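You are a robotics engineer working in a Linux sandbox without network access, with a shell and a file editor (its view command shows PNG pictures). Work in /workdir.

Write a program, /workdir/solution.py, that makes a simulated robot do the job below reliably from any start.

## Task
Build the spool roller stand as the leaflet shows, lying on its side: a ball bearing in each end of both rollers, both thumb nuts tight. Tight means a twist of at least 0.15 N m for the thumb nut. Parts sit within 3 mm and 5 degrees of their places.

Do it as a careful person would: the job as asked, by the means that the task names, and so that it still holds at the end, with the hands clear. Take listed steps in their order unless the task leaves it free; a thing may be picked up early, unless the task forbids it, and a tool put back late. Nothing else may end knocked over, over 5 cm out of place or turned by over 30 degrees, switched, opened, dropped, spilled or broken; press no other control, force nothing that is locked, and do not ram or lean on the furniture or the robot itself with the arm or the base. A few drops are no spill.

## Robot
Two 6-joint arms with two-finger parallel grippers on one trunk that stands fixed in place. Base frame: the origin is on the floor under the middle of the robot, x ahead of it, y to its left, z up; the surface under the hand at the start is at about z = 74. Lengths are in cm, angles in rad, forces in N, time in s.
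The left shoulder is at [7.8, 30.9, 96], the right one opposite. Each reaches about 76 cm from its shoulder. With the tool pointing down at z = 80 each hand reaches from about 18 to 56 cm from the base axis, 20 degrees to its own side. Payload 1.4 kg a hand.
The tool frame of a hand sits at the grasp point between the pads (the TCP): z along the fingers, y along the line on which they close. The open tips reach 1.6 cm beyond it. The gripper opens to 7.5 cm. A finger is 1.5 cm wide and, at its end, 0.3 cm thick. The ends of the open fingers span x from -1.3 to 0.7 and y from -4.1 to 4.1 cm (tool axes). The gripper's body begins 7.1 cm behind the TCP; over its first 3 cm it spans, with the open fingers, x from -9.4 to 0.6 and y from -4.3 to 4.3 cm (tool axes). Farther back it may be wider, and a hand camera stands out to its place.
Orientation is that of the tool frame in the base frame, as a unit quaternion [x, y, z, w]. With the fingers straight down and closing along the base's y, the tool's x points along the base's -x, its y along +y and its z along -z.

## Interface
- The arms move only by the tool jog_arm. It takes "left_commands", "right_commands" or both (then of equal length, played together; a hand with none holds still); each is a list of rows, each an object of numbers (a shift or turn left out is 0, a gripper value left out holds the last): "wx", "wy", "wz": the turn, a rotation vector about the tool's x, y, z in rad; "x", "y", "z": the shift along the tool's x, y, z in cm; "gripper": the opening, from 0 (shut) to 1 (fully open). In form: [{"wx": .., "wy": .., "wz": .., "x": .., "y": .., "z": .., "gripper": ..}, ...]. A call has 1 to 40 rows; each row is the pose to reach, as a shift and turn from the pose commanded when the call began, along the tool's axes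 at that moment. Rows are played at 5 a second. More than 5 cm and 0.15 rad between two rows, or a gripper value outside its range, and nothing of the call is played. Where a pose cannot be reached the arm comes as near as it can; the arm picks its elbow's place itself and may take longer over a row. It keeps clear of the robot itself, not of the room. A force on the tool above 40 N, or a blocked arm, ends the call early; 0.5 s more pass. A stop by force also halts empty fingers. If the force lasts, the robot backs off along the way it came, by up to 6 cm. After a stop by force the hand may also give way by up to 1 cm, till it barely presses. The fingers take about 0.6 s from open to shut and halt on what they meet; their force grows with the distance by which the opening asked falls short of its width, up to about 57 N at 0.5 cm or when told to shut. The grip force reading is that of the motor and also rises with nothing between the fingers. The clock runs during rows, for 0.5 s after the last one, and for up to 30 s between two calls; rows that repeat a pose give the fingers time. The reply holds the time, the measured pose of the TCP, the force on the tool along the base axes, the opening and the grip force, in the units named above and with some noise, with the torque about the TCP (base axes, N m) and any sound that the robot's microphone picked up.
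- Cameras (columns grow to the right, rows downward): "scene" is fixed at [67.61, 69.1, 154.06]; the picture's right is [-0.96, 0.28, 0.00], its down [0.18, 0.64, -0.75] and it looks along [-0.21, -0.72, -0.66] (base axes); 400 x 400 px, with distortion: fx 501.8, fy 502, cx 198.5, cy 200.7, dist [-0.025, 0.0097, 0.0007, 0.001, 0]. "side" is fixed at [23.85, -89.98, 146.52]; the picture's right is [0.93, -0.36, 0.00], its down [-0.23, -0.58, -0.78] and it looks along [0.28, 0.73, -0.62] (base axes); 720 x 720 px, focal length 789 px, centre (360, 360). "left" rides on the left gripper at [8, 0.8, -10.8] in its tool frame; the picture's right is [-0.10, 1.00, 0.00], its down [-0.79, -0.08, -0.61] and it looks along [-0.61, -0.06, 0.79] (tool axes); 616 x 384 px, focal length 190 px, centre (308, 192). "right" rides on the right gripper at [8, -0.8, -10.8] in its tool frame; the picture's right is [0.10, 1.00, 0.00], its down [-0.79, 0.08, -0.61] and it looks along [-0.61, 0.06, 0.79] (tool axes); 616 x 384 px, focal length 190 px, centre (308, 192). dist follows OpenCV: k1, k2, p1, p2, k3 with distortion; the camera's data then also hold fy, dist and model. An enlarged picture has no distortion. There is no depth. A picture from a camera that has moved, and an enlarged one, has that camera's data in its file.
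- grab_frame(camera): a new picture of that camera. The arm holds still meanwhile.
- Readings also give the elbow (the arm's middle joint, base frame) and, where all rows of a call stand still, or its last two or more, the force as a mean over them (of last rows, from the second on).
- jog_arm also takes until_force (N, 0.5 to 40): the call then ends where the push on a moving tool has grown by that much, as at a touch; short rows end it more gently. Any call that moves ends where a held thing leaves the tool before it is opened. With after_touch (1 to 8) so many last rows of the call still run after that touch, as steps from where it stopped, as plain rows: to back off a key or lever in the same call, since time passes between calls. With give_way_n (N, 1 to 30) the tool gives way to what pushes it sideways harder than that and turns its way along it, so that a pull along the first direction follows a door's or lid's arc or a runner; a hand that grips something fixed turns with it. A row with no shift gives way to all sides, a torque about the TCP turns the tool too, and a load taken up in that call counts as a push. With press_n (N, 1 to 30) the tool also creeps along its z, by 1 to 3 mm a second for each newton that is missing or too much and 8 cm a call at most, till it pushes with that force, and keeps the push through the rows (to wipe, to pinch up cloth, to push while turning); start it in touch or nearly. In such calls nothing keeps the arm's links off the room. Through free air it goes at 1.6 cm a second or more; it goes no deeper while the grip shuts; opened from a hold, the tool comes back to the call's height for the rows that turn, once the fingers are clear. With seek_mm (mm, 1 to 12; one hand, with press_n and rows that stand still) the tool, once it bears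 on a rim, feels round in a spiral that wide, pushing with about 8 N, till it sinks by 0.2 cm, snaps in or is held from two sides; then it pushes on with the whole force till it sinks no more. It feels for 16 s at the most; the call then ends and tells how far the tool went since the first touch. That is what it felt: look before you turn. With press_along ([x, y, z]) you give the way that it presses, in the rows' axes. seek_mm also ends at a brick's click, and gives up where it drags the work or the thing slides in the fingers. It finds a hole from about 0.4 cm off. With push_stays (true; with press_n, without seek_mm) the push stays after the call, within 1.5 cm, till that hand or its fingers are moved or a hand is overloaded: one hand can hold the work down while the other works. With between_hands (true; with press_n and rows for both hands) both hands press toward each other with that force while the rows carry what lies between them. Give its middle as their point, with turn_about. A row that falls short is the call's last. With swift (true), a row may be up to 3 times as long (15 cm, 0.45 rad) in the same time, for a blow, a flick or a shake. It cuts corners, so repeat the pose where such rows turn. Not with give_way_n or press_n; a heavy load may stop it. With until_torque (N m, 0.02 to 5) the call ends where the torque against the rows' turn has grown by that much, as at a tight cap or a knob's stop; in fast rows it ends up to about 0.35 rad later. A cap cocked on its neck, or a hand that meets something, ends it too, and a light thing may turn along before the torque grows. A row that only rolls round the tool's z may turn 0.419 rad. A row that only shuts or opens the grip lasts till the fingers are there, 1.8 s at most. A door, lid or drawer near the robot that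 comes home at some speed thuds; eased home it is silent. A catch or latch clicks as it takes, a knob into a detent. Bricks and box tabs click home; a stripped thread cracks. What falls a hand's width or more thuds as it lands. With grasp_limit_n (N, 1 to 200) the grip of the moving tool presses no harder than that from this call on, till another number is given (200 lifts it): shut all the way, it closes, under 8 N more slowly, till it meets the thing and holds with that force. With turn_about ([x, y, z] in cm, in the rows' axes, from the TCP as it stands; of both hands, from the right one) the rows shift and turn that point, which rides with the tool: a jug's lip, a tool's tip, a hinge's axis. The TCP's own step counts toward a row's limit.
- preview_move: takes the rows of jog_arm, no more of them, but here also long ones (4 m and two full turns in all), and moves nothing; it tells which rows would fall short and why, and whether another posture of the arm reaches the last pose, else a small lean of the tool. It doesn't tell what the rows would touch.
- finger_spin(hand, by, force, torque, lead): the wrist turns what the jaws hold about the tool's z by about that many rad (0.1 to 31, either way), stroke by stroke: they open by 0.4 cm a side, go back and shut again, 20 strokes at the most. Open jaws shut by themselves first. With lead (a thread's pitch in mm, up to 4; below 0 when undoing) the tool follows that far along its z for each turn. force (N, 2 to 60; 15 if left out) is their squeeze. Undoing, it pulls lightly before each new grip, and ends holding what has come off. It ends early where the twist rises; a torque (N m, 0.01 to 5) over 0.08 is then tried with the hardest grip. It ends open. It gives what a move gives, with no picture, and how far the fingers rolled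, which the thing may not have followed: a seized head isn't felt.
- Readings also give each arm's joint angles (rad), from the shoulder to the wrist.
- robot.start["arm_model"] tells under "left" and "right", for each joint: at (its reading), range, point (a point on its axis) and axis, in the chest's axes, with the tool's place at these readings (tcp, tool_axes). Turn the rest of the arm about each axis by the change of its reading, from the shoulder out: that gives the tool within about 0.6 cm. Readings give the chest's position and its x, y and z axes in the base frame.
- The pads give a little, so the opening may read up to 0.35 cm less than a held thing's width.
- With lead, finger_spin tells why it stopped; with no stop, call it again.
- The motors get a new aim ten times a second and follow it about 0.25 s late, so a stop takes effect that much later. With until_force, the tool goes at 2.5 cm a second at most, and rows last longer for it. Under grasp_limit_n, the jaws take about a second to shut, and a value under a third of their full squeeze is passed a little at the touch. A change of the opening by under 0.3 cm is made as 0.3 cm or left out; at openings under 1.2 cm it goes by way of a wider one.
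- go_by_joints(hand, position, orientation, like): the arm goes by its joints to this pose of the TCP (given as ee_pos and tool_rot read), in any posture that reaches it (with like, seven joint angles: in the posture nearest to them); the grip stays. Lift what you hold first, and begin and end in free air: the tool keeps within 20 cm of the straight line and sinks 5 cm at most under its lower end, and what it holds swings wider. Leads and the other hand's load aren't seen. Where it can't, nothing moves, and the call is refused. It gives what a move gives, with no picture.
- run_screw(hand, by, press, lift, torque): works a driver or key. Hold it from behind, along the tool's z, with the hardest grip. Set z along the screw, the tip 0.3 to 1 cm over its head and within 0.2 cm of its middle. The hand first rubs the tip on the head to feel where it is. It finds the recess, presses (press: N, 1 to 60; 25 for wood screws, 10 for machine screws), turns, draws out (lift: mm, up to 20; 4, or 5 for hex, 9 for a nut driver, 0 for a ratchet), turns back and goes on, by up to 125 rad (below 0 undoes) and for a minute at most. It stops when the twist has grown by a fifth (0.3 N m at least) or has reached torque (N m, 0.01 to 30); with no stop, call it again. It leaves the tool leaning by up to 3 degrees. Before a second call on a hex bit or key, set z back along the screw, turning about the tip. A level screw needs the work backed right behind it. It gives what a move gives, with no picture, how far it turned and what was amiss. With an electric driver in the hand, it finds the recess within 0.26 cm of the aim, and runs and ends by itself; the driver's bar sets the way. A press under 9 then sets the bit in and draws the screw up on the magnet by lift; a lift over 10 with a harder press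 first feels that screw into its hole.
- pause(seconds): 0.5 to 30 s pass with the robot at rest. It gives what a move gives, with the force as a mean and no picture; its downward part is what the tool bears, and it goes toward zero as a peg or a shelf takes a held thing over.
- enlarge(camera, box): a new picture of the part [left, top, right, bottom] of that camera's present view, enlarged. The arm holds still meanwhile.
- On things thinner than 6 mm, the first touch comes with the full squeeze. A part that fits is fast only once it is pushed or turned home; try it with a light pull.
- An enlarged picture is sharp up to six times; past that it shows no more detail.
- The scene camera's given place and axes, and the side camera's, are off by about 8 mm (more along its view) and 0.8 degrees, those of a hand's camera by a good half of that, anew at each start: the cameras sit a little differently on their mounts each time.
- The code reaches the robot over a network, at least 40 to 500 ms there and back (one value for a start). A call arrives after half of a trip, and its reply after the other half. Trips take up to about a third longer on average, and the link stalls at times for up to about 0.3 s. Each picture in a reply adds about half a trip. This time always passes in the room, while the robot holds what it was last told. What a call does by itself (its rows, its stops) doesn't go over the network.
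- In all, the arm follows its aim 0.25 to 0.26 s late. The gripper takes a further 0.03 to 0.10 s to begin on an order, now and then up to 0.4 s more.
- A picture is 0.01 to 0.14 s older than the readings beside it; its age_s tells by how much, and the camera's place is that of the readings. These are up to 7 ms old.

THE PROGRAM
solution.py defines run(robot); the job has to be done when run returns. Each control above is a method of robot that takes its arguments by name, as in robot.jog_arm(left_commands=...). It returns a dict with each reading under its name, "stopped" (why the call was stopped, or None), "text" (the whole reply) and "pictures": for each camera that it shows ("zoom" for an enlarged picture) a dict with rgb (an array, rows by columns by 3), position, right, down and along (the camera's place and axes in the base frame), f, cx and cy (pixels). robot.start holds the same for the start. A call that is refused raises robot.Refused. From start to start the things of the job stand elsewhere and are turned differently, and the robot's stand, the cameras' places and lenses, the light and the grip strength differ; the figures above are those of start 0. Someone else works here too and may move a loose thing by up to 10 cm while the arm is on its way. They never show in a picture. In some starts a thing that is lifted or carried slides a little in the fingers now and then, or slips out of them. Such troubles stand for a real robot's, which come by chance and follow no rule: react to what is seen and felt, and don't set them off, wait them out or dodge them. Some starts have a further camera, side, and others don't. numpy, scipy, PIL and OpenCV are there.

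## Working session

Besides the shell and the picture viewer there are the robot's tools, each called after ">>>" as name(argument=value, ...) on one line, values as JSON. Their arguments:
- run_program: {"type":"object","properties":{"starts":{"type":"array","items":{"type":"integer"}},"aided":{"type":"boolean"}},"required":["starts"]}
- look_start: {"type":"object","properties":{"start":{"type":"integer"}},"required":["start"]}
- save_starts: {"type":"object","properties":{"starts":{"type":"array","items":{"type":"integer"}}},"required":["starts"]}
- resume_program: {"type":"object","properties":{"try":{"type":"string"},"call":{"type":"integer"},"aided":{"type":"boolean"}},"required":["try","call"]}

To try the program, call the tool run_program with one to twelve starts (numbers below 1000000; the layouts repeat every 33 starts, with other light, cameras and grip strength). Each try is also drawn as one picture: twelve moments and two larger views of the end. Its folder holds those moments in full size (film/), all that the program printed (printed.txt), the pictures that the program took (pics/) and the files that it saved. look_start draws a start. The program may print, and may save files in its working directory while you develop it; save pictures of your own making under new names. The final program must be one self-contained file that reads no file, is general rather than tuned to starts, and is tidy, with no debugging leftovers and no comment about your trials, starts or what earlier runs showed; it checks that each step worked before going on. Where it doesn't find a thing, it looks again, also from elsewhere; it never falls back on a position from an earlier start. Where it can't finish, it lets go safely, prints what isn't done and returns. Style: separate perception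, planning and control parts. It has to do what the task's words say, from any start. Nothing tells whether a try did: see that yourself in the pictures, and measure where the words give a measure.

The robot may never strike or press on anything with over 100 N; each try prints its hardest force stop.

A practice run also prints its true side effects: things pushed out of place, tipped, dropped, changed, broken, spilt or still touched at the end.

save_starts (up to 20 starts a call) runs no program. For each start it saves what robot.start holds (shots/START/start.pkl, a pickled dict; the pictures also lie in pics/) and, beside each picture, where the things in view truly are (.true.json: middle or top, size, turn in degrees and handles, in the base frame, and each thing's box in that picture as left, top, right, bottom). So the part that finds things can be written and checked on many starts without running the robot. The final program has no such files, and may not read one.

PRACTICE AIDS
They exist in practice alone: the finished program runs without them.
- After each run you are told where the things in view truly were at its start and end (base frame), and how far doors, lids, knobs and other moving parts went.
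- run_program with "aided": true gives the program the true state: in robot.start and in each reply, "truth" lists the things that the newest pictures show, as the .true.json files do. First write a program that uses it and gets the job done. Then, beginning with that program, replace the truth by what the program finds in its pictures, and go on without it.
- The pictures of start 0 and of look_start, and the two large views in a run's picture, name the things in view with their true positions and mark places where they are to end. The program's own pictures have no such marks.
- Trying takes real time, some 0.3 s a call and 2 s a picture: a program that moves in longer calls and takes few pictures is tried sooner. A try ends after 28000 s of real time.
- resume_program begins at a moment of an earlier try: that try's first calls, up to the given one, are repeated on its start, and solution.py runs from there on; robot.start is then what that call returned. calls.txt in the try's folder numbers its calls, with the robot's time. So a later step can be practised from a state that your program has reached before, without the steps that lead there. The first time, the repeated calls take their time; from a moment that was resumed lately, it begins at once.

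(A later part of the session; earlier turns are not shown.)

```bash
cd /workdir && cat src/f_plan.py
```

```text
# ======================================================================================
# Planning: ways to hold each part
# ======================================================================================

FULL_OPENING = 7.5
POINTING_DOWN = np.diag([-1.0, 1.0, -1.0])
JOINT_MARGIN = 0.04
NO_PLAN = np.inf, None, None


class Trouble(Exception):
    """A step did not work out."""


class Missing(Trouble):
    """A part does not show where it should be."""


class Slipped(Trouble):
    """A part does not show in the fingers as it was taken."""


def tool_rotation(course, tilt=0.0, roll=0.0):
    """Fingers down and the camera behind them, then tilted forward along the course and rolled sideways."""
    return rot_z(course) @ rot([0, -tilt, 0]) @ POINTING_DOWN @ rot([roll, 0, 0])


def course_of(tool):
    return float(np.arctan2(-tool[0, 1], tool[1, 1]))


def tilt_of(tool):
    return float(np.arctan2(-tool[2, 0], -tool[2, 2]))


@dataclass
class Hold:
    """The tool's pose in a part's axes, the part's width between the pads, and the opening to come with."""
    tool: np.ndarray
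    width: float
    opening: float
    cost: float
    swing: np.ndarray = field(default_factory=pose)       # the step that the tool makes on the part as the fingers close
    part: np.ndarray = field(default_factory=pose)        # for a fallen part, its own axes as it is taken

    @property
    def askew(self):
        return norm(rot_vector(self.swing[:3, :3])) > DEG


def pinch(point, course, tilt, width, spare, roll=0.0, cost=0.0):
    """A hold whose fingertips come down to the level of this point, on both sides of it."""
    rotation = tool_rotation(course, tilt, roll)
    contact = np.array([0.05 + 0.5 * tilt, 0, 1.6])
    place = np.asarray(point) + UP * (0.55 - abs(contact[0])) * abs(np.sin(tilt)) - rotation @ contact
    return Hold(pose(place, rotation), width, min(width + spare, FULL_OPENING), cost)


def tilted(point, course, width, spare, best, most=45, step=5):
    """Holds at all tilts; those near the best one, in degrees, cost least."""
    return [pinch(point, course, tilt * DEG, width, spare, cost=((tilt - best) / 22) ** 2 + (tilt < 0))
            for tilt in (-25, -15, -7, *range(0, most + 1, step))]


def bearing_holds():
    """The steepest holds are a last resort, as the camera sees little of the bearing's face in them."""
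    holds = tilted((0, 0, 0.12), 0, 2 * Bearing.radius, 1.6, 10, 40)
    return [replace(hold, cost=hold.cost + 3 * (tilt_of(hold.tool) > 32 * DEG)) for hold in holds]


def side_plate_holds():
    """Holds at the middle and the ends. To reach a far plate the fingers come askew, and turn it as they close."""
    holds = [replace(hold, cost=hold.cost + 1) for hold in tilted((0, 0, 0.12), 0, Plate.width, 1.8, 10)]
    for along, tilt, askew in itertools.product((0, -5.8, 5.8), range(0, 41, 10), range(-4, 5)):
        if tilt >= 30 or not askew:
            point, cost = (along, 0, -0.25), ((tilt - 10) / 22) ** 2 + abs(along) / 2 + 1.5 * abs(askew)
            hold = pinch(point, 6 * askew * DEG, tilt * DEG, Plate.width, 1.8 + abs(askew) / 4, -2 * askew * DEG, cost)
            holds.append(replace(hold, swing=inv(hold.tool) @ pinch(point, 0, tilt * DEG, 0, 0).tool))
    return holds


def righting_holds(points, width, rolls=(0,), least=-35):
    """Holds on a fallen part, most of them so steep that the tool can swing through a right angle."""
    return [pinch(point, course, tilt * DEG, width, 1.8, roll * DEG, 0.5 * (tilt < 0) + rank)
            for rank, point in enumerate(points) for course in (0, np.pi) for roll in rolls
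            for tilt in (-35, -30, -25, 0, 20, 25, 30, 35, 40, 45) if tilt >= least]


HOLDS = {
    SIDE_PLATE: side_plate_holds(),
    BRACE: tilted((0, 0, 6.4), np.pi / 2, Brace.width, 1.8, 15),
    ROLLER: tilted((0, 0, 6.5), 0, 2 * Roller.flange_radius, 1.8, 15),
    BEARING: bearing_holds(),
    NUT: tilted((0, 0, 0.25), 0, 2 * Nut.radius, 1.6, 0, 40, 10),
    LYING_BRACE: righting_holds([(2.2, 0, 0.12)], Brace.width),
    LYING_ROLLER: righting_holds([(3.55, 0, 1.1)], 2 * Roller.flange_radius, (0, -20, 20)),
    EDGEWISE_BRACE: righting_holds([(2.6, 0, 1.9), (1.0, 0, 1.9)], Brace.thickness),
    EDGEWISE_BEARING: righting_holds([(0, 0, 0.5)], 2 * Bearing.radius, least=0),
    EDGEWISE_NUT: righting_holds([(0.2, 0, 0.75)], 2 * Nut.radius),
    FLIPPED_NUT: righting_holds([(0, 0, 0.12)], 2 * Nut.radius),
}
TAMPING_HOLDS = tilted((0, 0, Bearing.height + 0.5), 0, 2 * AxlePlate.radius, 0.6, 10, 30)


def stand_holds(stand):
    """The stand is held by an axle, or by the side plate once a nut keeps that on."""
    if stand.has(NUT):
        return tilted((0, 0, SidePlate.seat - 0.25), 0, Plate.width, 1.8, 10, 30)
    height = 9.45 if stand.has(SIDE_PLATE) else 8.7 if stand.has(BRACE) else 7.0
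    return [hold for course in np.arange(0, 360, 15) * DEG
            for hold in tilted((Plate.pitch, 0, height), course, 2 * AxlePlate.radius, 2.6, 10)]


def nut_tool(place, course, tilt):
    """The tool's pose for turning the nut whose underside is at this place."""
    return pinch(place + 0.5 * UP, course, tilt, 0, 0).tool


def steadying_holds(end):
    """Holds on one end of the side plate that lean away from the other end, in the stand's axes."""
    return [pinch((end * 6.3, 0, 8.3), np.pi * (end > 0), tilt * DEG, Plate.width, 1.8, cost=((tilt - 50) / 22) ** 2)
            for tilt in (30, 40, 50, 60)]


@dataclass
class Sweep:
    """How a hand turns a nut: the tool's tilt, and the courses at which a stroke begins and ends."""
    hand: str
    tilt: float
    first: float
    last: float

    @property
    def span(self):
        return self.first - self.last


def equivalents(shape, where):
    """All poses in which the part would look the same."""
    step = shape.symmetry or 15 * DEG
    return np.array([where @ pose(rotation=rot_z(turn)) for turn in np.arange(0, 2 * np.pi - 1e-6, step)])


# ======================================================================================
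# Planning: reach, clearance and paths
# ======================================================================================

class Planner:
    """Chooses holds, places and paths from what is believed."""
    TRAVEL_LEVEL = BENCH + 12.5       # no part on the bench reaches up to here
    RUN_IN = 0.9
    BACK_OFF = np.array([0.011, 0, 0, 0, 0.03, 0.04])

    def __init__(self, belief, bench):
        self.belief, self.bench = belief, bench
        self.tried = []               # the hands and poses with which the present part has not been got hold of

    def obstacles(self, without=()):
        """Points on the known parts, and points on whatever else covers the bench."""
        parts = [apply(t.pose, t.shape.skin()) for t in self.belief.things if t not in without]
        return np.vstack(parts + [np.zeros((0, 3))]), self.bench.clutter()

    @staticmethod
    def clearance(tool, opening, obstacles):
        """The gaps that the fingers leave, and that the rest of the hand leaves."""
        parts, clutter = (apply(inv(tool), p[np.linalg.norm(p - tool[:3, 3], axis=1) < 34]) for p in obstacles)
        fingers = gripper_solids(opening)[:-1]
        near = parts[np.linalg.norm(parts, axis=1) < 14]
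        finger_gap = min(solid.distance(near).min(initial=9.0) for solid in fingers)
        if min(apply(tool, solid.skin)[:, 2].min() for solid in fingers) < BENCH:
            finger_gap = 0.0
        everything = np.vstack([parts, clutter])
        hand_gap = min(min(solid.distance(everything).min(initial=9.0), apply(tool, solid.skin)[:, 2].min() - BENCH)
                       for solid in (GRIPPER_BODY, HAND_CAMERA, WRIST))
        return finger_gap, hand_gap

    def reach_costs(self, hand, tools, rises):
        """What each of these tool poses costs in posture, when the tool has to be that much higher too."""
        costs = 0.0
        for rise in rises:
            joints, room = self.belief.joints_for(hand, pose(UP * rise) @ tools)
            gap = self.body_gap(self.belief.chains[hand].forward(joints))
            elbow = 8 * np.clip(0.9 - joints[..., 2], 0, None) + 2 * np.clip(joints[..., 2] - 2.5, 0, None)
            awkward = 4 * np.clip(0.2 - room, 0, None) + 0.15 * joints[..., 5] ** 2 + elbow + np.clip(2.5 - gap, 0, None)
            costs = np.maximum(costs, np.where((room > JOINT_MARGIN) & (gap > 1.2), awkward, np.inf))
        return costs + 15 * tools[..., 2, 1] ** 2 + self.repeat_costs(hand, tools)

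    @staticmethod
    def body_gap(tools):
        """How far a hand in each of these poses is from the robot's body."""
        balls = HAND_BALLS @ np.swapaxes(tools[..., :3, :3], -1, -2) + tools[..., None, :3, 3]
        return (ROBOT_BODY.distance(balls) - HAND_RADII).min(-1)

    def repeat_costs(self, hand, tools):
        """A pose like one that has failed is dear, and one like two that have failed is ruled out."""
        count = sum((np.linalg.norm(tools[..., :3, 3] - tried[:3, 3], axis=-1) < 2)
                    & (np.sum(tools[..., :3, :3] * tried[:3, :3], axis=(-1, -2)) > 1 + 2 * np.cos(35 * DEG))
                    for each, tried in self.tried if each == hand)
        return np.where(count < 2, 3.0 * count, np.inf)

    def best_of(self, tools, costs, opening, obstacles):
        """The cheapest of these tool poses once clearance is counted in, as its cost and index."""
        best = np.inf, 0
        for index in np.argsort(costs):
            if costs[index] >= best[0]:
                break
            finger_gap, hand_gap = self.clearance(tools[index], opening, obstacles)
            if finger_gap > 0.05 and hand_gap > 0.3:
                tight = 2 * max(0.8 - finger_gap, 0) + max(2 - hand_gap, 0) + self.stub_cost(tools[index], opening)
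                best = min(best, (costs[index] + tight, index))
        return best

    def stub_cost(self, tool, opening):
        """The cost of fingertips that come down to the bench where it is not bare."""
        tips = apply(tool, [(x, side * (opening / 2 + 0.2), 1.6) for x in (-0.7, 0.6) for side in (-1, 1)])
        room = self.bench.room[self.bench.index(tips[tips[:, 2] < BENCH + 0.8])]
        return 3 * np.clip(0.9 - room.min(initial=9.0), 0, 2.5)

    def best_goal(self, hand, way, goals, rises):
        """The first of these poses, or one that looks like it, in which the hand can put its load down this way.

        A part that sits deep in the fingers has to be let go a little higher. Gives None if no pose will do.
        """
        load, obstacles = self.belief.loads[hand], self.obstacles()
        for lift, goal in itertools.product((0, 0.2, 0.4, 0.6, 0.8), goals):
            choices = equivalents(way, shifted(goal, UP * lift))
            tools = choices @ way.inner @ inv(load.pose)
            cost, index = self.best_of(tools, self.reach_costs(hand, tools, rises), load.width + 1.0, obstacles)
            if np.isfinite(cost):
                return choices[index]
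        return None

    def landings(self, hand, spots):
        """Ways and poses for putting the load on the bench; one that has turned far in the fingers has to lean at last."""
        load = self.belief.loads[hand]
        proper = load.way or load.shape
        yield proper, spots
        spots = self.free_spots(proper, self.belief.tool(hand)[:3, 3])
        yield proper, spots
        tilt = np.clip(tilt_of(proper.inner @ inv(load.pose)), -20 * DEG, 35 * DEG)
        yield Tipping(tool_rotation(0, tilt) @ load.pose[:3, :3], proper.settled), spots

    def landing(self, hand, spots):
        """The first way of putting the load on the bench that the hand can manage, and the part's pose there."""
        for way, goals in self.landings(hand, spots):
            goal = self.best_goal(hand, way, goals, (0.5, 2))
            if goal is not None:
                return way, goal @ way.inner
        raise Trouble(f"the {way.name} cannot be put down as it is held")

    def transfer(self, thing, goal, rises, holds=None, hands=HANDS, way=None):
        """The cost, the hand and the hold, in the thing's axes, that take it to the goal best.

        At the goal it is upright, unless way is the shape that it has when fallen.
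        """
        shape, way = thing.shape, way or thing.shape.part
        obstacles = self.obstacles([thing])
        holds = HOLDS[shape] if holds is None else holds
        starts, ends = equivalents(shape, thing.pose), equivalents(way, goal) @ way.inner @ inv(shape.inner)
        picks = starts @ np.array([hold.tool for hold in holds])[:, None]
        places = ends @ np.array([hold.tool @ hold.swing for hold in holds])[:, None]
        best = NO_PLAN
        for hand in hands:
            pick_costs, place_costs = self.reach_costs(hand, picks, (0, 3.5)), self.reach_costs(hand, places, rises)
            bounds = pick_costs.min(1) + place_costs.min(1) + [hold.cost for hold in holds]
            for k in np.argsort(bounds):
                if bounds[k] >= best[0]:
                    break
                hold = holds[k]
                pick_cost, index = self.best_of(picks[k], pick_costs[k], hold.opening, obstacles)
                place_cost, _ = self.best_of(places[k], place_costs[k], hold.width + 0.7, obstacles)
                if pick_cost + place_cost + hold.cost < best[0]:
                    turn = inv(thing.pose) @ starts[index]
                    part = turn @ shape.inner if isinstance(shape, Fallen) else hold.part
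                    best = pick_cost + place_cost + hold.cost, hand, replace(hold, tool=turn @ hold.tool, part=part)
        return best

    def rooms(self, shape, spots, without=None):
        """How much bare bench a part would have around it in each of these poses."""
        bare = self.bench.bare & (self.bench.inland > 1.5)
        for thing in self.belief.things:
            if thing is not without:
                bare &= ~self.bench.beneath(thing, 1.5 if thing.shape.height > 5 else 0.5)
        outline = np.einsum("sij,nj->sni", spots[:, :3, :3], shape.skin()[::4]) + spots[:, None, :3, 3]
        return self.bench.distances(bare)[self.bench.index(outline)].min(1)

    def spot_costs(self, spots):
        """How ill these poses suit the stand: far from a hand, askew, short of room, or in the way of low parts."""
        room = self.rooms(PLATE, spots, self.belief.stand)
        axles = spots[:, None, :2, 3] + spots[:, None, :2, 0] * [[-Plate.pitch], [Plate.pitch]]
        far = np.max([np.linalg.norm(axles - chain.shoulder[:2], axis=-1).max(1) for chain in self.belief.chains.values()], 0)
        askew = np.arcsin(np.clip(np.abs(spots[:, 0, 0]), 0, 1))
        costs = (np.clip(far - 47, 0, None) / 8) ** 2 + (askew / (28 * DEG)) ** 3 + (np.clip(5 - room, 0, None) / 3) ** 2
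        costs += (np.clip(np.abs(spots[:, 0, 3] - 40) - 2, 0, None) / 7) ** 2
        for thing in self.belief.things:
            if thing.shape.height < 5:
                local = np.einsum("sji,snj->sni", spots[:, :3, :3], apply(thing.pose, thing.shape.skin()[::7]) - spots[:, None, :3, 3])
                gaps = np.linalg.norm(np.clip(np.abs(local[..., :2]) - [Plate.length / 2, Plate.width / 2], 0, None), axis=-1)
                costs += (np.clip(5.5 - gaps.mean(1), 0, None) / 1.2) ** 2
        return np.where(room > 0.9, costs, np.inf)

    def work_spots(self):
        """Better poses for the stand than its present one, the best first."""
        stand = self.belief.stand
        grid = itertools.product(np.arange(33, 56), np.arange(-18, 19), np.arange(60, 121, 7.5) * DEG)
        spots = np.array([pose((x, y, BENCH), rot_z(turn)) for x, y, turn in grid])
        costs = self.spot_costs(spots)
        present = self.spot_costs(stand.pose[None])[0] if stand else np.inf
        return self.spread_out(spots, np.where(costs + 0.8 < present, costs, np.inf), 2.5)

    def free_spots(self, shape, near):
        """Poses in which a part has room on the bench, the nearest first."""
        turns = np.arange(0, max(shape.symmetry, DEG), np.pi / 6)
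        places = [(x, y, BENCH) for x, y in itertools.product(np.arange(28, 56), np.arange(-46, 47))]
        spots = np.array([pose(place, rot_z(turn)) for place in places for turn in turns]).reshape(len(places), -1, 4, 4)
        room = self.rooms(shape, spots.reshape(-1, 4, 4)).reshape(len(places), -1).min(1)
        costs = np.linalg.norm(spots[:, 0, :2, 3] - near[:2], axis=1) + 6 * np.clip(6 - room, 0, None)
        chosen = self.spread_out(spots[:, 0], np.where(room > 1.0, costs, np.inf), 5.0)
        return [spot @ pose(rotation=rot_z(turn)) for spot in chosen for turn in turns]

    @staticmethod
    def spread_out(spots, costs, apart, count=8):
        chosen = []
        for index in np.argsort(costs):
            if np.isinf(costs[index]) or len(chosen) == count:
                break
            if all(norm(spots[index, :3, 3] - other[:3, 3]) > apart for other in chosen):
                chosen.append(spots[index])
        return chosen

    def nearer_hand(self, point):
        return min(HANDS, key=lambda hand: norm(point[:2] - self.belief.chains[hand].shoulder[:2]))

    def vantage(self, hand, point, swerve=0.0):
        """A pose from which the hand's camera sees this point clear of the fingers."""
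        course = self.belief.chains[hand].bearing(point) + swerve
        for tilt in np.arange(0, 36, 5) * DEG:
            rotation = tool_rotation(course, tilt)
            camera = rotation @ Belief.CAMERA_AT
            ahead = (BENCH + 18 + camera[2] - point[2]) * np.tan(tilt + 20 * DEG)
            place = np.r_[point[:2] - camera[:2] - ahead * radial(course)[:2], BENCH + 18]
            tool = pose(np.maximum(place, [28.5, -np.inf, 0]), rotation)
            if self.belief.joints_for(hand, tool)[1] > JOINT_MARGIN:
                break
        return tool

    @staticmethod
    def gap_between(tools, openings):
        """The room that two hands leave between them."""
        solids = [[s.moved(tool) for s in gripper_solids(opening) + [HAND_CAMERA, WRIST]]
                  for tool, opening in zip(tools, openings)]
        skins = [np.vstack([solid.skin for solid in hand]) for hand in solids]
        return min(solid.distance(skin).min() for hand, skin in zip(solids, skins[::-1]) for solid in hand)

    def sweep(self, hand, place, tilts, partner):
        """The cost of the best stroke for a nut at this place, and that stroke; partner is the other tool's pose."""
        obstacles = self.obstacles()
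        step, most = 10 * DEG, 16
        courses = self.belief.chains[hand].bearing(place) + step * np.arange(-12, 13)
        best = np.inf, None
        for tilt in tilts:
            tools = np.array([nut_tool(place, course, tilt) for course in courses])
            costs = self.reach_costs(hand, tools, (-0.7, 2.5))
            for k in np.flatnonzero(np.isfinite(costs)):
                gap = min(self.clearance(tools[k], 2 * Nut.radius + 1.2, obstacles)[1],
                          self.gap_between((tools[k], partner), (4.0, Plate.width)) - 1.2)
                costs[k] += max(2 - gap, 0) if gap > 0.3 else np.inf
            for count in range(3, most + 1):
                means = np.convolve(costs, np.ones(count + 1) / (count + 1), "valid")
                cost = means.min() + 2 * (most / count - 1) + tilt ** 2
                if cost < best[0]:
                    best = cost, Sweep(hand, tilt, courses[means.argmin() + count], courses[means.argmin()])
        return best

    def teamwork(self, stand, end):
        """How one hand steadies the stand while the other turns the nut at this end: cost, hold and sweep."""
        place = apply(stand, (end * Plate.pitch, 0, Nut.seat))
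        hand = "left" if place[1] > stand[1, 3] else "right"
        best = NO_PLAN
        for hold in steadying_holds(-end):
            tools = stand @ hold.tool[None]
            cost, _ = self.best_of(tools, self.reach_costs(OTHER[hand], tools, (0, 3)), hold.opening, self.obstacles())
            if cost + hold.cost < best[0]:
                extra, sweep = self.sweep(hand, place, np.arange(10, 41, 10) * DEG, tools[0])
                best = min(best, (cost + hold.cost + extra, hold, sweep), key=lambda plan: plan[0])
        return best

    def arc(self, hand, start, centre, angle, step, sink=0.0):
        """Joints that turn the tool clockwise about the vertical through a point while it sinks."""
        shares = np.linspace(0, 1, int(abs(angle) / step) + 2)[1:]
        turns = np.array([pose(centre - UP * sink * share, rot_z(-angle * share)) for share in shares])
        return self.eased(hand, turns @ pose(-centre) @ start)

    def way_back(self, hand, target, centre):
        """Joints that pause for the fingers to open, lift them off a nut, and wind the tool back and down on the target."""
        here, gate = self.belief.tool(hand), shifted(target, UP * (self.RUN_IN + 0.7))
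        clear = shifted(here, UP * max(gate[2, 3] - here[2, 3], 0.1))
        angle = wrap(course_of(target) - course_of(here) - np.pi / 2) + np.pi / 2
        above = pose(centre, rot_z(-angle)) @ pose(-centre) @ gate
        return np.vstack([self.eased(hand, np.array([here] * 4)), self.line(hand, clear, 0.7), self.line(hand, above, 1.0, clear),
                          self.arc(hand, above, centre, -angle, 0.14),
                          self.run_in(hand, self.eased(hand, target[None])[0], self.BACK_OFF)])

    def eased(self, hand, targets):
        """Joints for these poses, each tilted outward and drawn inward as far as it takes to reach it."""
        chain = self.belief.chains[hand]
        joints, room = self.belief.joints_for(hand, targets)
        for tilt in np.arange(2, 60, 2) * DEG:
            short = np.flatnonzero(room < JOINT_MARGIN / 2)
            if not len(short):
                return joints
            outward = radial(chain.bearing(targets[short, :3, 3]))
            turns = Rotation.from_rotvec(np.cross(outward, UP) * tilt).as_matrix()
            places = targets[short, :3, 3] - outward * max(tilt - 20 * DEG, 0) * 20
            joints[short], room[short] = self.belief.joints_for(hand, poses(places, turns @ targets[short, :3, :3]))
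        raise Trouble(f"the {hand} hand cannot reach {targets[-1, :3, 3].round(1)}")

    def line(self, hand, target, step, start=None):
        """Joints along a straight line, in steps of about that many cm."""
        start = self.belief.tool(hand) if start is None else start
        change = difference(start, target)
        count = int(np.ceil(max(norm(change[:3]) / step, norm(change[3:]) / min(0.08 * step, 0.11), 1e-3)))
        return self.eased(hand, np.array([stepped(start, change * k / count) for k in range(1, count + 1)]))

    def lifted(self, hand, tool):
        """The same pose, raised till the hand and its load pass over everything."""
        points = [FINGERS[1][0].skin, HAND_CAMERA.skin]
        load = self.belief.loads[hand]
        if load:
            points.append(apply(load.pose, load.shape.skin()))
        return shifted(tool, UP * max(0.0, self.TRAVEL_LEVEL - apply(tool, np.vstack(points))[:, 2].min()))

    def route(self, hand, target):
        """Joints that raise the hand, and joints that swing it across and bring it straight down on the target."""
        start = self.belief.tool(hand)
        rise = self.line(hand, self.lifted(hand, start), 1.8)
        gate = shifted(target, UP * self.RUN_IN)
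        above = self.lifted(hand, gate)
        descent = np.vstack([self.eased(hand, above[None]), self.line(hand, gate, 1.8, above)])
        shares = np.linspace(0, 1, 200)[:, None]
        joints = rise[-1] + (descent[0] - rise[-1]) * shares
        tools = self.belief.tool(hand, joints)
        spans = np.array([difference(a, b) for a, b in itertools.pairwise(tools)])
        length = np.maximum(np.linalg.norm(spans[:, :3], axis=1) / 3.2, np.linalg.norm(spans[:, 3:], axis=1) / 0.11)
        count = int(np.ceil(1.25 * length.sum())) + 1
        phases = np.linspace(0, 1, count + 1)[1:]
        picked = np.searchsorted(np.cumsum(length), (phases - 0.25 * np.sin(2 * np.pi * phases) / (2 * np.pi)) * length.sum())
        swing = self.eased(hand, np.array([self.lifted(hand, tool) for tool in tools[np.minimum(picked, 199)]]))
        return rise, np.vstack([swing, descent, self.run_in(hand, self.eased(hand, target[None])[0], self.BACK_OFF)])

    def run_in(self, hand, goal, back_off):
        """The last stretch to a goal, on which each joint moves the same way every time and so takes up its play."""
        gate = self.eased(hand, shifted(self.belief.tool(hand, goal), UP * self.RUN_IN)[None])[0]
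        drops, sides = np.array([[1, 1, 1, 0.8, 0.55, 0.3, 0.1, 0], [1, 1, 1, 0.6, 0.25, 0, 0, 0]])[..., None]
        return goal + (gate - goal) * drops - back_off * sides

    def correction(self, hand, target, point):
        """A hop that brings a point on the tool to where the target has it, sparing the sticky wrist if it can."""
        joints = self.belief.joints[hand]
        change = self.eased(hand, target[None])[0] - joints
        if np.abs(change[4:]).max() > 0.009:
            return self.run_in(hand, joints + change, self.BACK_OFF)
        tool, motion = self.belief.chains[hand].motion(joints)
        effect = np.diag([1, 1, 1, 3, 3, 3]) @ carried(tool[:3, :3] @ point, np.eye(3)) @ motion
        change[:4] += np.linalg.lstsq(effect[:, :4], effect[:, 4:] @ change[4:], rcond=None)[0]
        change[4:] = 0
        return self.run_in(hand, joints + change, self.BACK_OFF * [1, 0, 0, 0, 0, 0])
```

```bash
cd /workdir && cat src/h_cell.py src/j_fitter.py
```

```text
# ======================================================================================
# Control: both hands together
# ======================================================================================

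class Cell:
    """Both hands with their eyes, and the small moves that every step is made of."""

    def __init__(self, robot):
        self.belief = Belief(robot.start)
        self.bench = BenchMap()
        self.planner = Planner(self.belief, self.bench)
        self.arms = {hand: Arm(robot, hand, self.belief) for hand in HANDS}
        self.eyes = {hand: Eye(robot, hand, self.belief) for hand in HANDS}
        for hand, arm in self.arms.items():
            arm.partner = self.arms[OTHER[hand]]

    def tool(self, hand):
        return self.belief.tool(hand)

    def travel(self, hand, target, opening=KEEP):
        """Goes to a pose over all the parts; the fingers take the opening once they are clear."""
        aloft = self.planner.lifted(hand, target)[2, 3] < target[2, 3] + 0.1
        for _ in range(3):
            rise, rest = self.planner.route(hand, target)
            if self.arms[hand].arrive(np.vstack([rise, rest]), [KEEP] * (len(rise) + 1) + [opening], aloft=aloft):
                return
        raise Trouble(f"the {hand} arm did not get to its place")

    def nudge(self, hand, target, point=FINGERTIPS, gain=1.0):
        if not self.arms[hand].arrive(self.planner.correction(hand, target, point), gain=gain):
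            raise Trouble(f"the {hand} arm was held up")

    def slide(self, hand, target, step=1.0, start=None):
        arm = self.arms[hand]
        return arm.follow(self.planner.line(hand, target, step, start), arm.lag)

    def rise(self, hand, height, step=0.5):
        self.slide(hand, shifted(self.tool(hand), UP * height), step)

    def shut(self, hand, width):
        """Closes the fingers; tells whether they have met something that wide."""
        self.arms[hand].grip(*[width + 0.2] * 2, *[0] * 4)
        return self.grips(hand, width)

    def grips(self, hand, width):
        return -0.45 < self.arms[hand].width - width < 0.25

    def let_go(self, hand):
        arm = self.arms[hand]
        self.belief.loads[hand] = None
        arm.grip(*[arm.width + 0.5] * 4, *[arm.width + 1.2] * 2)
        self.belief.arm_pushed(hand)

    def withdraw(self, hand):
        """Frees the fingers of anything but a load, and raises the hand above the parts."""
        if self.arms[hand].squeezing and not self.belief.loads[hand]:
            self.let_go(hand)
        self.slide(hand, self.planner.lifted(hand, self.tool(hand)), 1.0)

    def park(self, hand):
        """Takes the hand out of the other one's way; a load stays well over the bench."""
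        side = SIDES[hand]
        place = pose((25, side * 46, 97), tool_rotation(side * 30 * DEG, 10 * DEG))
        if self.belief.loads[hand]:
            tilt = np.clip(tilt_of(self.tool(hand)), 0, 40 * DEG)
            place = self.planner.lifted(hand, pose((42, side * 38, BENCH), tool_rotation(0, tilt)))
        if norm(self.tool(hand)[:3, 3] - place[:3, 3]) > 4:
            self.travel(hand, place)

    def look_from(self, hand, view):
        """A wide picture from this pose of the tool."""
        self.park(OTHER[hand])
        view = self.planner.lifted(hand, view)
        if norm(difference(self.tool(hand), view)) > 1.5:
            self.travel(hand, view)
        return self.eyes[hand].snap()

    def finds(self, hand, thing, pictures=None):
        """Looks at a thing, and once more if it does not show at first."""
        if self.eyes[hand].locate(thing, pictures):
            return True
        self.belief.arm_pushed(hand)
        self.belief.loosen(thing, 0.5, 0.08)
        return self.eyes[hand].locate(thing)

    def locate(self, hand, thing, shift, turn, pictures=None):
        """Looks at a thing that may have moved by about so much; a loose part that has gone is forgotten."""
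        self.belief.loosen(thing, shift, turn)
        if not self.finds(hand, thing, pictures):
            self.forget(thing)
            raise Missing(f"the {thing.shape.name} is not where it was")

    def forget(self, thing):
        if thing is not self.belief.stand:
            self.belief.remove(thing)
            self.belief.lose(thing.shape, thing.pose)

    def review(self, hand, picture, near):
        """Forgets the loose parts around a place that are no longer there; tells whether all still are."""
        around = [thing for thing in self.belief.things if thing is not self.belief.stand
                  and norm(thing.place[:2] - near[:2]) < 20 and self.eyes[hand].share_in_view(thing) > 0.8]
        gone = [thing for thing in around if not self.finds(hand, thing, [picture])]
        for thing in gone:
            self.forget(thing)
        return not gone

    def come_down(self, hand, target, opening=KEEP):
        """Travels to a pose over the bench, after a look whether anything around there has been moved."""
        self.travel(hand, self.planner.lifted(hand, target), opening)
        if not self.review(hand, self.eyes[hand].snap(), target[:3, 3]):
            raise Missing("a part is not where it was")
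        self.travel(hand, target)

    def reach_for(self, hand, thing, hold, rise):
        """Brings the open fingers down around a thing, looking at it on the way."""
        self.come_down(hand, shifted(thing.pose @ hold.tool, UP * rise), hold.opening)
        self.locate(hand, thing, 0.2, 0.02)
        self.nudge(hand, shifted(thing.pose @ hold.tool, UP * (rise - 0.9)))
        self.rise(hand, (thing.pose @ hold.tool)[2, 3] - self.tool(hand)[2, 3])
        self.locate(hand, thing, 0.05, 0.01)


class Plunge:
    """Moves a hand along the vertical through its present pose, which has the given level."""

    def __init__(self, cell, hand, level):
        self.cell, self.hand, self.level = cell, hand, level
        self.zero = shifted(cell.tool(hand), -UP * level)

    def to(self, level, step):
        if level != self.level:
            self.cell.slide(self.hand, shifted(self.zero, UP * level), step, shifted(self.zero, UP * self.level))
            self.level = level


# ======================================================================================
# The job: taking a part and fitting it
# ======================================================================================

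GRIP_DOUBT = doubt_of(0.3, 0.04, 0.3, 0.01, 0.1, 0.01)
SLIP_DOUBT = doubt_of(0.9, 0.12, 0.9, 0.08, 0.3, 0.08)


@dataclass
class Seat:
    """Where a part belongs on the stand, and how far above that it first touches and is let go."""
    shape: Shape
    pose: np.ndarray
    entry: float
    release: float

    @property
    def span(self):
        """How far from the part's middle its fit is decided."""
        return {SIDE_PLATE: Plate.pitch, BRACE: Brace.tab_width / 2}.get(self.shape, 0.0)

    @property
    def tolerance(self):
        return 0.07 if self.span else 0.085

    @property
    def slack(self):
        """How far above its height of release the part may stay."""
        return 0.7 if self.shape is BEARING else 0.4

    @property
    def rises(self):
        return 0, self.entry - self.release + 2.5

    def goal(self, stand):
        return stand.pose @ shifted(self.pose, UP * self.release)


def seated(shape, end, height, release, touch=AxlePlate.height):
    return Seat(shape, pose((end * Plate.pitch, 0, height)), touch - height, release)


ENDS = (-1, 1)
SEATS = [*(seated(BEARING, end, 0.9, 0.8) for end in ENDS),
         seated(BRACE, 0, 0.1, -0.1, touch=Plate.thickness),
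         *(seated(ROLLER, end, 1.0, -0.1) for end in ENDS),
         *(seated(BEARING, end, 7.7, 0.75) for end in ENDS),
         seated(SIDE_PLATE, 0, SidePlate.seat, -0.1)]


def gripped(in_hand, hold):
    """Flat pads centre a part between them and take its roll away."""
    in_hand = inv(hold.swing) @ in_hand
    contact = apply(hold.tool @ hold.swing, FINGERTIPS)
    axis = in_hand[:3, 2]
    rotation = turn_between(axis, axis * [1, 0, 1]) @ in_hand[:3, :3]
    return pose(apply(in_hand, contact) * [1, 0, 1] - rotation @ contact, rotation)


class Fitter:
    """Takes parts and puts them on the stand."""

    def __init__(self, cell, scout):
        self.cell, self.belief, self.planner, self.scout = cell, cell.belief, cell.planner, scout
        self.settled = None           # the pose in which the stand was set out
        self.seat = SEATS[0]          # the seat that is being filled
        self.gap = 0.0                # how far above that seat its part was seen last

    def pick(self, hand, thing, hold, way=None):
        cell = self.cell
        cell.park(OTHER[hand])
        self.planner.tried.append((hand, thing.pose @ hold.tool))
        cell.reach_for(hand, thing, hold, max(thing.shape.height + 3.2 - hold.tool[2, 3], 2.5))
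        if cell.arms[hand].support > 7:
            raise Trouble(f"a finger has come down on something beside the {thing.shape.name}")
        in_hand = gripped(inv(cell.tool(hand)) @ thing.pose, hold)
        if not cell.shut(hand, hold.width):
            if hold.askew and cell.arms[hand].width > hold.width:
                self.draw_nearer(hand, thing)
            raise Trouble(f"the fingers missed the {thing.shape.name}")
        self.planner.tried.clear()
        self.belief.loads[hand] = Load(thing.shape.part, in_hand @ hold.part, cell.arms[hand].width, way)
        self.belief.remove(thing)
        cell.rise(hand, 3.0)
        self.belief.arm_pushed(hand)
        self.locate_load(hand)

    def draw_nearer(self, hand, thing):
        """Pulls a far part that has jammed askew in the fingers to where it can be taken more squarely."""
        shift = -3.0 * radial(self.belief.chains[hand].bearing(thing.place))
        self.cell.slide(hand, shifted(self.cell.tool(hand), shift), 0.4)
        self.belief.put(thing, shifted(thing.pose, shift), 1.0, 0.15, 0.1)
        self.cell.withdraw(hand)
        self.cell.locate(hand, thing, 0, 0)

    def locate_load(self, hand, picture=None):
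        eye = self.cell.eyes[hand]
        if not (eye.locate_load(GRIP_DOUBT, picture) or eye.locate_load(SLIP_DOUBT)):
            raise Slipped(f"the {self.belief.loads[hand].shape.name} does not show in the fingers")

    def set_down(self, hand, spots):
        """Puts the load on the bench, in the first of these poses that the hand reaches, or else in a free spot."""
        cell, load = self.cell, self.belief.loads[hand]
        way, goal = self.planner.landing(hand, spots)
        cell.park(OTHER[hand])
        cell.come_down(hand, shifted(goal, 2 * UP) @ inv(load.pose))
        with contextlib.suppress(Slipped):
            self.locate_load(hand)
        cell.nudge(hand, shifted(goal, UP) @ inv(load.pose))
        cell.rise(hand, goal[2, 3] - 0.25 - (cell.tool(hand) @ load.pose)[2, 3], 0.2)
        where = upright(cell.tool(hand) @ load.pose @ inv(way.inner))
        cell.let_go(hand)
        doubt = (0.3, 0.05) if way.settled is way else (0.8, 0.15)
        thing = self.belief.add(way.settled, shifted(where, UP * (BENCH - where[2, 3])), *doubt)
        cell.withdraw(hand)
        cell.locate(hand, thing, 0, 0)

    def put_aside(self, hand):
        if self.belief.loads[hand]:
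            self.set_down(hand, [])

    def settle_stand(self):
        """Brings the stand to where both hands can work on it, unless it is there."""
        stand, hand = self.belief.stand, self.belief.holder_of(Stand)
        if hand:
            self.set_down(hand, self.planner.work_spots())
        elif self.settled is None or norm(difference(self.settled, stand.pose) * [1, 1, 0, 0, 0, 10]) > 3:
            spots, free = self.planner.work_spots(), [hand for hand in HANDS if not self.belief.loads[hand]]
            for spot in spots:
                _, hand, hold = self.planner.transfer(stand, spot, (0, 2), stand_holds(stand.shape), free)
                if hand:
                    self.pick(hand, stand, hold)
                    self.set_down(hand, [spot] + spots)
                    break
        self.settled = self.belief.stand.pose

    def fetch(self, shape, plan):
        """Takes up the handiest upright part of this shape, by the plan that each gives; tells which hand has it."""
        for _ in range(5):
            self.scout.restock()
            options = [(*plan(thing), thing) for thing in self.belief.all(shape) if thing.shape is shape]
            _, hand, hold, thing = min(options, key=lambda option: option[0], default=(*NO_PLAN, None))
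            if hand:
                self.pick(hand, thing, hold)
                return hand
            self.relay(shape, plan)
        raise Trouble(f"no hand can bring a {shape.name} to the stand")

    def relay(self, shape, plan):
        """Rights a part, or moves it to where the plan works; if none can be moved, the stand has to make way."""
        for thing in self.belief.all(shape):
            for way in (thing.shape.then, thing.shape) if thing.shape in FALLEN else (shape,):
                for spot in self.planner.free_spots(way, (thing.place + self.belief.stand.place) / 2):
                    _, hand, hold = self.planner.transfer(thing, spot, (0, 2), way=way)
                    if hand and self.leads_on(Thing(way.settled, spot), plan):
                        self.pick(hand, thing, hold, way)
                        return self.set_down(hand, [spot])
        self.settled = None
        raise Trouble(f"no hand can take the {shape.name}")

    def leads_on(self, thing, plan):
        """Whether a hand could go on with a part that has been put down like this."""
        if thing.shape not in FALLEN:
            return bool(plan(thing)[1])
        goals = [thing.pose @ pose(rotation=rot_z(turn * DEG)) for turn in range(0, 360, 60)]
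        return any(self.planner.transfer(thing, goal, (0, 2), way=thing.shape.then)[1] for goal in goals)

    def fit(self, seat):
        self.seat = seat
        if not self.belief.stand.shape.has(seat.shape, seat.pose):
            self.confirm(self.place(seat), seat)
        for press in (0.15, 0.45, 0.75):
            if seat.shape is BEARING and self.gap > 0.25:
                self.confirm(self.tamp(seat, press), seat)
        if self.gap > 0.3:
            raise Trouble(f"the {seat.shape.name} stands proud of its seat")

    def place(self, seat):
        """Fetches a part, puts it in its seat and lets go; tells which hand did."""
        stand = self.belief.stand
        hand = self.belief.holder_of(type(seat.shape)) or self.fetch(
            seat.shape, lambda thing: self.planner.transfer(thing, seat.goal(stand), seat.rises))
        goal = self.planner.best_goal(hand, seat.shape, [seat.goal(stand)], seat.rises)
        if goal is None:
            self.put_aside(hand)
            raise Trouble(f"the {seat.shape.name} cannot be fitted as it was held")
        local = inv(stand.pose) @ goal
        seat = replace(seat, pose=pose(seat.pose[:3, 3], local[:3, :3]), release=local[2, 3] - seat.pose[2, 3])
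        self.cell.park(OTHER[hand])
        self.insert(hand, seat)
        self.belief.lose(seat.shape, goal)
        self.cell.let_go(hand)
        self.cell.rise(hand, 1.5)
        return hand

    def tamp(self, seat, press):
        """Pushes a bearing home with fingertips that straddle the axle and aim so far too low; tells which hand did."""
        cell, stand = self.cell, self.belief.stand
        bearing = Thing(BEARING, stand.pose @ seat.pose)
        _, hand, hold = self.planner.transfer(bearing, bearing.pose, (0,), TAMPING_HOLDS)
        if not hand:
            raise Trouble("no hand can push the bearing home")
        cell.park(OTHER[hand])
        cell.reach_for(hand, stand, replace(hold, tool=seat.pose @ hold.tool), AxlePlate.height - seat.pose[2, 3] + 0.4)
        cell.rise(hand, -0.5 - press, 0.15)
        self.belief.arm_pushed(hand)
        cell.rise(hand, 1.8)
        cell.arms[hand].grip(*[2 * Bearing.radius + 1.2] * 3)
        return hand

    def confirm(self, hand, seat):
        if not self.shows_in_seat(hand, seat):
            raise Missing(f"the {seat.shape.name} does not show in its seat")

    def shows_in_seat(self, hand, seat):
        """Looks whether the part is in its seat, or a bearing has stuck a little above; the belief follows the answer."""
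        eye, stand, shape = self.cell.eyes[hand], self.belief.stand, seat.shape
        stand.shape = stand.shape.plus(shape, seat.pose)
        self.belief.loosen(stand, 0.15, 0.02)
        pictures = [eye.close_up(stand), eye.snap(apply(stand.pose @ seat.pose, shape.skin()))]
        if self.cell.finds(hand, stand, pictures):
            for rise in (0, 0.35, 0.7) if shape is BEARING else (0,):
                step = eye.part_on_stand(shape, shifted(seat.pose, UP * rise), pictures[1])
                if step is not None and abs(step[2]) < 0.3:
                    self.gap = rise + step[2]
                    return True
        stand.shape = stand.shape.without(shape, seat.pose)
        return False

    def inspect(self):
        """Looks from several sides whether a part that was lost near its seat is in it."""
        seat = self.seat
        place = (self.belief.stand.pose @ seat.pose)[:3, 3]
        if self.belief.lacking(seat.shape) > 0 and norm(self.belief.last_seen[seat.shape][:2] - place[:2]) < 6:
            for eye, _ in self.scout.around(place + UP * seat.shape.height / 2):
                if self.shows_in_seat(eye.hand, seat):
                    return

    def measure(self, hand, seat, shift=0.0):
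        """Looks at the part in the fingers, and at the stand, which may have been pushed by about so much."""
        eye, load, stand = self.cell.eyes[hand], self.belief.loads[hand], self.belief.stand
        near = np.vstack([apply(self.cell.tool(hand) @ load.pose, load.shape.skin()),
                          apply(stand.pose @ seat.pose, UP * (seat.entry - 1.5))])
        self.belief.loosen(stand, shift, shift / 10)
        pictures = [eye.close_up(stand), eye.snap(near, 0.8)]
        self.locate_load(hand, pictures[1])
        self.cell.locate(hand, stand, 0, 0, pictures)

    def offset(self, hand, seat):
        return difference(self.belief.stand.pose @ seat.pose, self.cell.tool(hand) @ self.belief.loads[hand].pose)

    def above(self, hand, seat, rise):
        return self.belief.stand.pose @ shifted(seat.pose, UP * rise) @ inv(self.belief.loads[hand].pose)

    def miss(self, hand, seat):
        """How far the part's worst point is beside its way down."""
        offset = self.offset(hand, seat)
        return np.hypot(offset[0], abs(offset[1]) + abs(offset[5]) * seat.span)

    def approach(self, hand, seat):
        """Brings the part over its seat, by way of a place from which the side plate does not hide the stand."""
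        self.belief.loosen(self.belief.stand, 0.2, 0.02)
        if seat.shape is SIDE_PLATE:
            target = self.above(hand, seat, seat.entry + 2.0)
            ahead, aside = unit(target[:3, :2].T * [1, 1, 0]) * [[-1], [1]]
            views = np.array([shifted(target, ahead * a + aside * b) for a in (0, 2, 4) for b in (-8, -6.5, 6.5, 8)])
            costs = 0.1 * self.planner.reach_costs(hand, views, (0,)) + 0.01 * np.linalg.norm(views - target, axis=(1, 2))
            costs -= [self.cell.eyes[hand].share_in_view(self.belief.stand, view) for view in views]
            self.cell.travel(hand, views[costs.argmin()])
            self.measure(hand, seat)
        self.cell.travel(hand, self.above(hand, seat, seat.entry + 1.5))
        self.measure(hand, seat)

    def line_up(self, hand, seat):
        """Corrects the hand till the part is over its seat, and gets less strict if that takes long."""
        for count in range(1, 10):
            point = self.belief.loads[hand].pose[:3, 3]
            self.cell.nudge(hand, self.above(hand, seat, seat.entry + 0.4), point, max(1 / count, 0.25))
            self.measure(hand, seat)
            if self.miss(hand, seat) < seat.tolerance * max(1, (count + 1) / 5 if seat.span else count / 6):
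                return
        raise Trouble(f"the {seat.shape.name} does not come to rest over its seat")

    def level_reached(self, hand, seat):
        """How high over its seat the part is; a push bends the arm in ways that only a look shows."""
        self.belief.arm_pushed(hand)
        with contextlib.suppress(Missing):
            self.measure(hand, seat, 0.1)
        return self.offset(hand, seat)[2]

    def aimed_anew(self, hand, seat):
        """A part that rests on the axle's tip is at a known height, which tells how far its look errs along the view."""
        tool, stand = self.cell.tool(hand), self.belief.stand
        ray = unit(apply(tool, self.belief.loads[hand].pose[:3, 3]) - apply(tool, Belief.CAMERA_AT)) @ stand.pose[:3, :3]
        error = (self.offset(hand, seat)[2] - seat.entry + 0.05) / min(ray[2], -0.4)
        return replace(seat, pose=shifted(seat.pose, ray * np.clip(0.8 * error, -0.2, 0.2)))

    def insert(self, hand, seat):
        self.approach(hand, seat)
        for _ in range(3):
            self.line_up(hand, seat)
            plunge = Plunge(self.cell, hand, self.offset(hand, seat)[2])
            inside = max(seat.entry - 0.75, seat.release)
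            plunge.to(inside, 0.14)
            if self.level_reached(hand, seat) < inside + 0.4:
                if inside - seat.release > 2:
                    plunge.to(seat.release + 1.2, 0.5)
                for overdrive in (0, 0.3, 0.6):
                    plunge.to(seat.release - overdrive, 0.14)
                    if self.level_reached(hand, seat) < seat.release + seat.slack:
                        return
            elif not seat.span:
                seat = self.aimed_anew(hand, seat)
            plunge.to(seat.entry + 1.3, 0.4)
            self.measure(hand, seat, 0.2)
        raise Trouble(f"the {seat.shape.name} does not go in")
```

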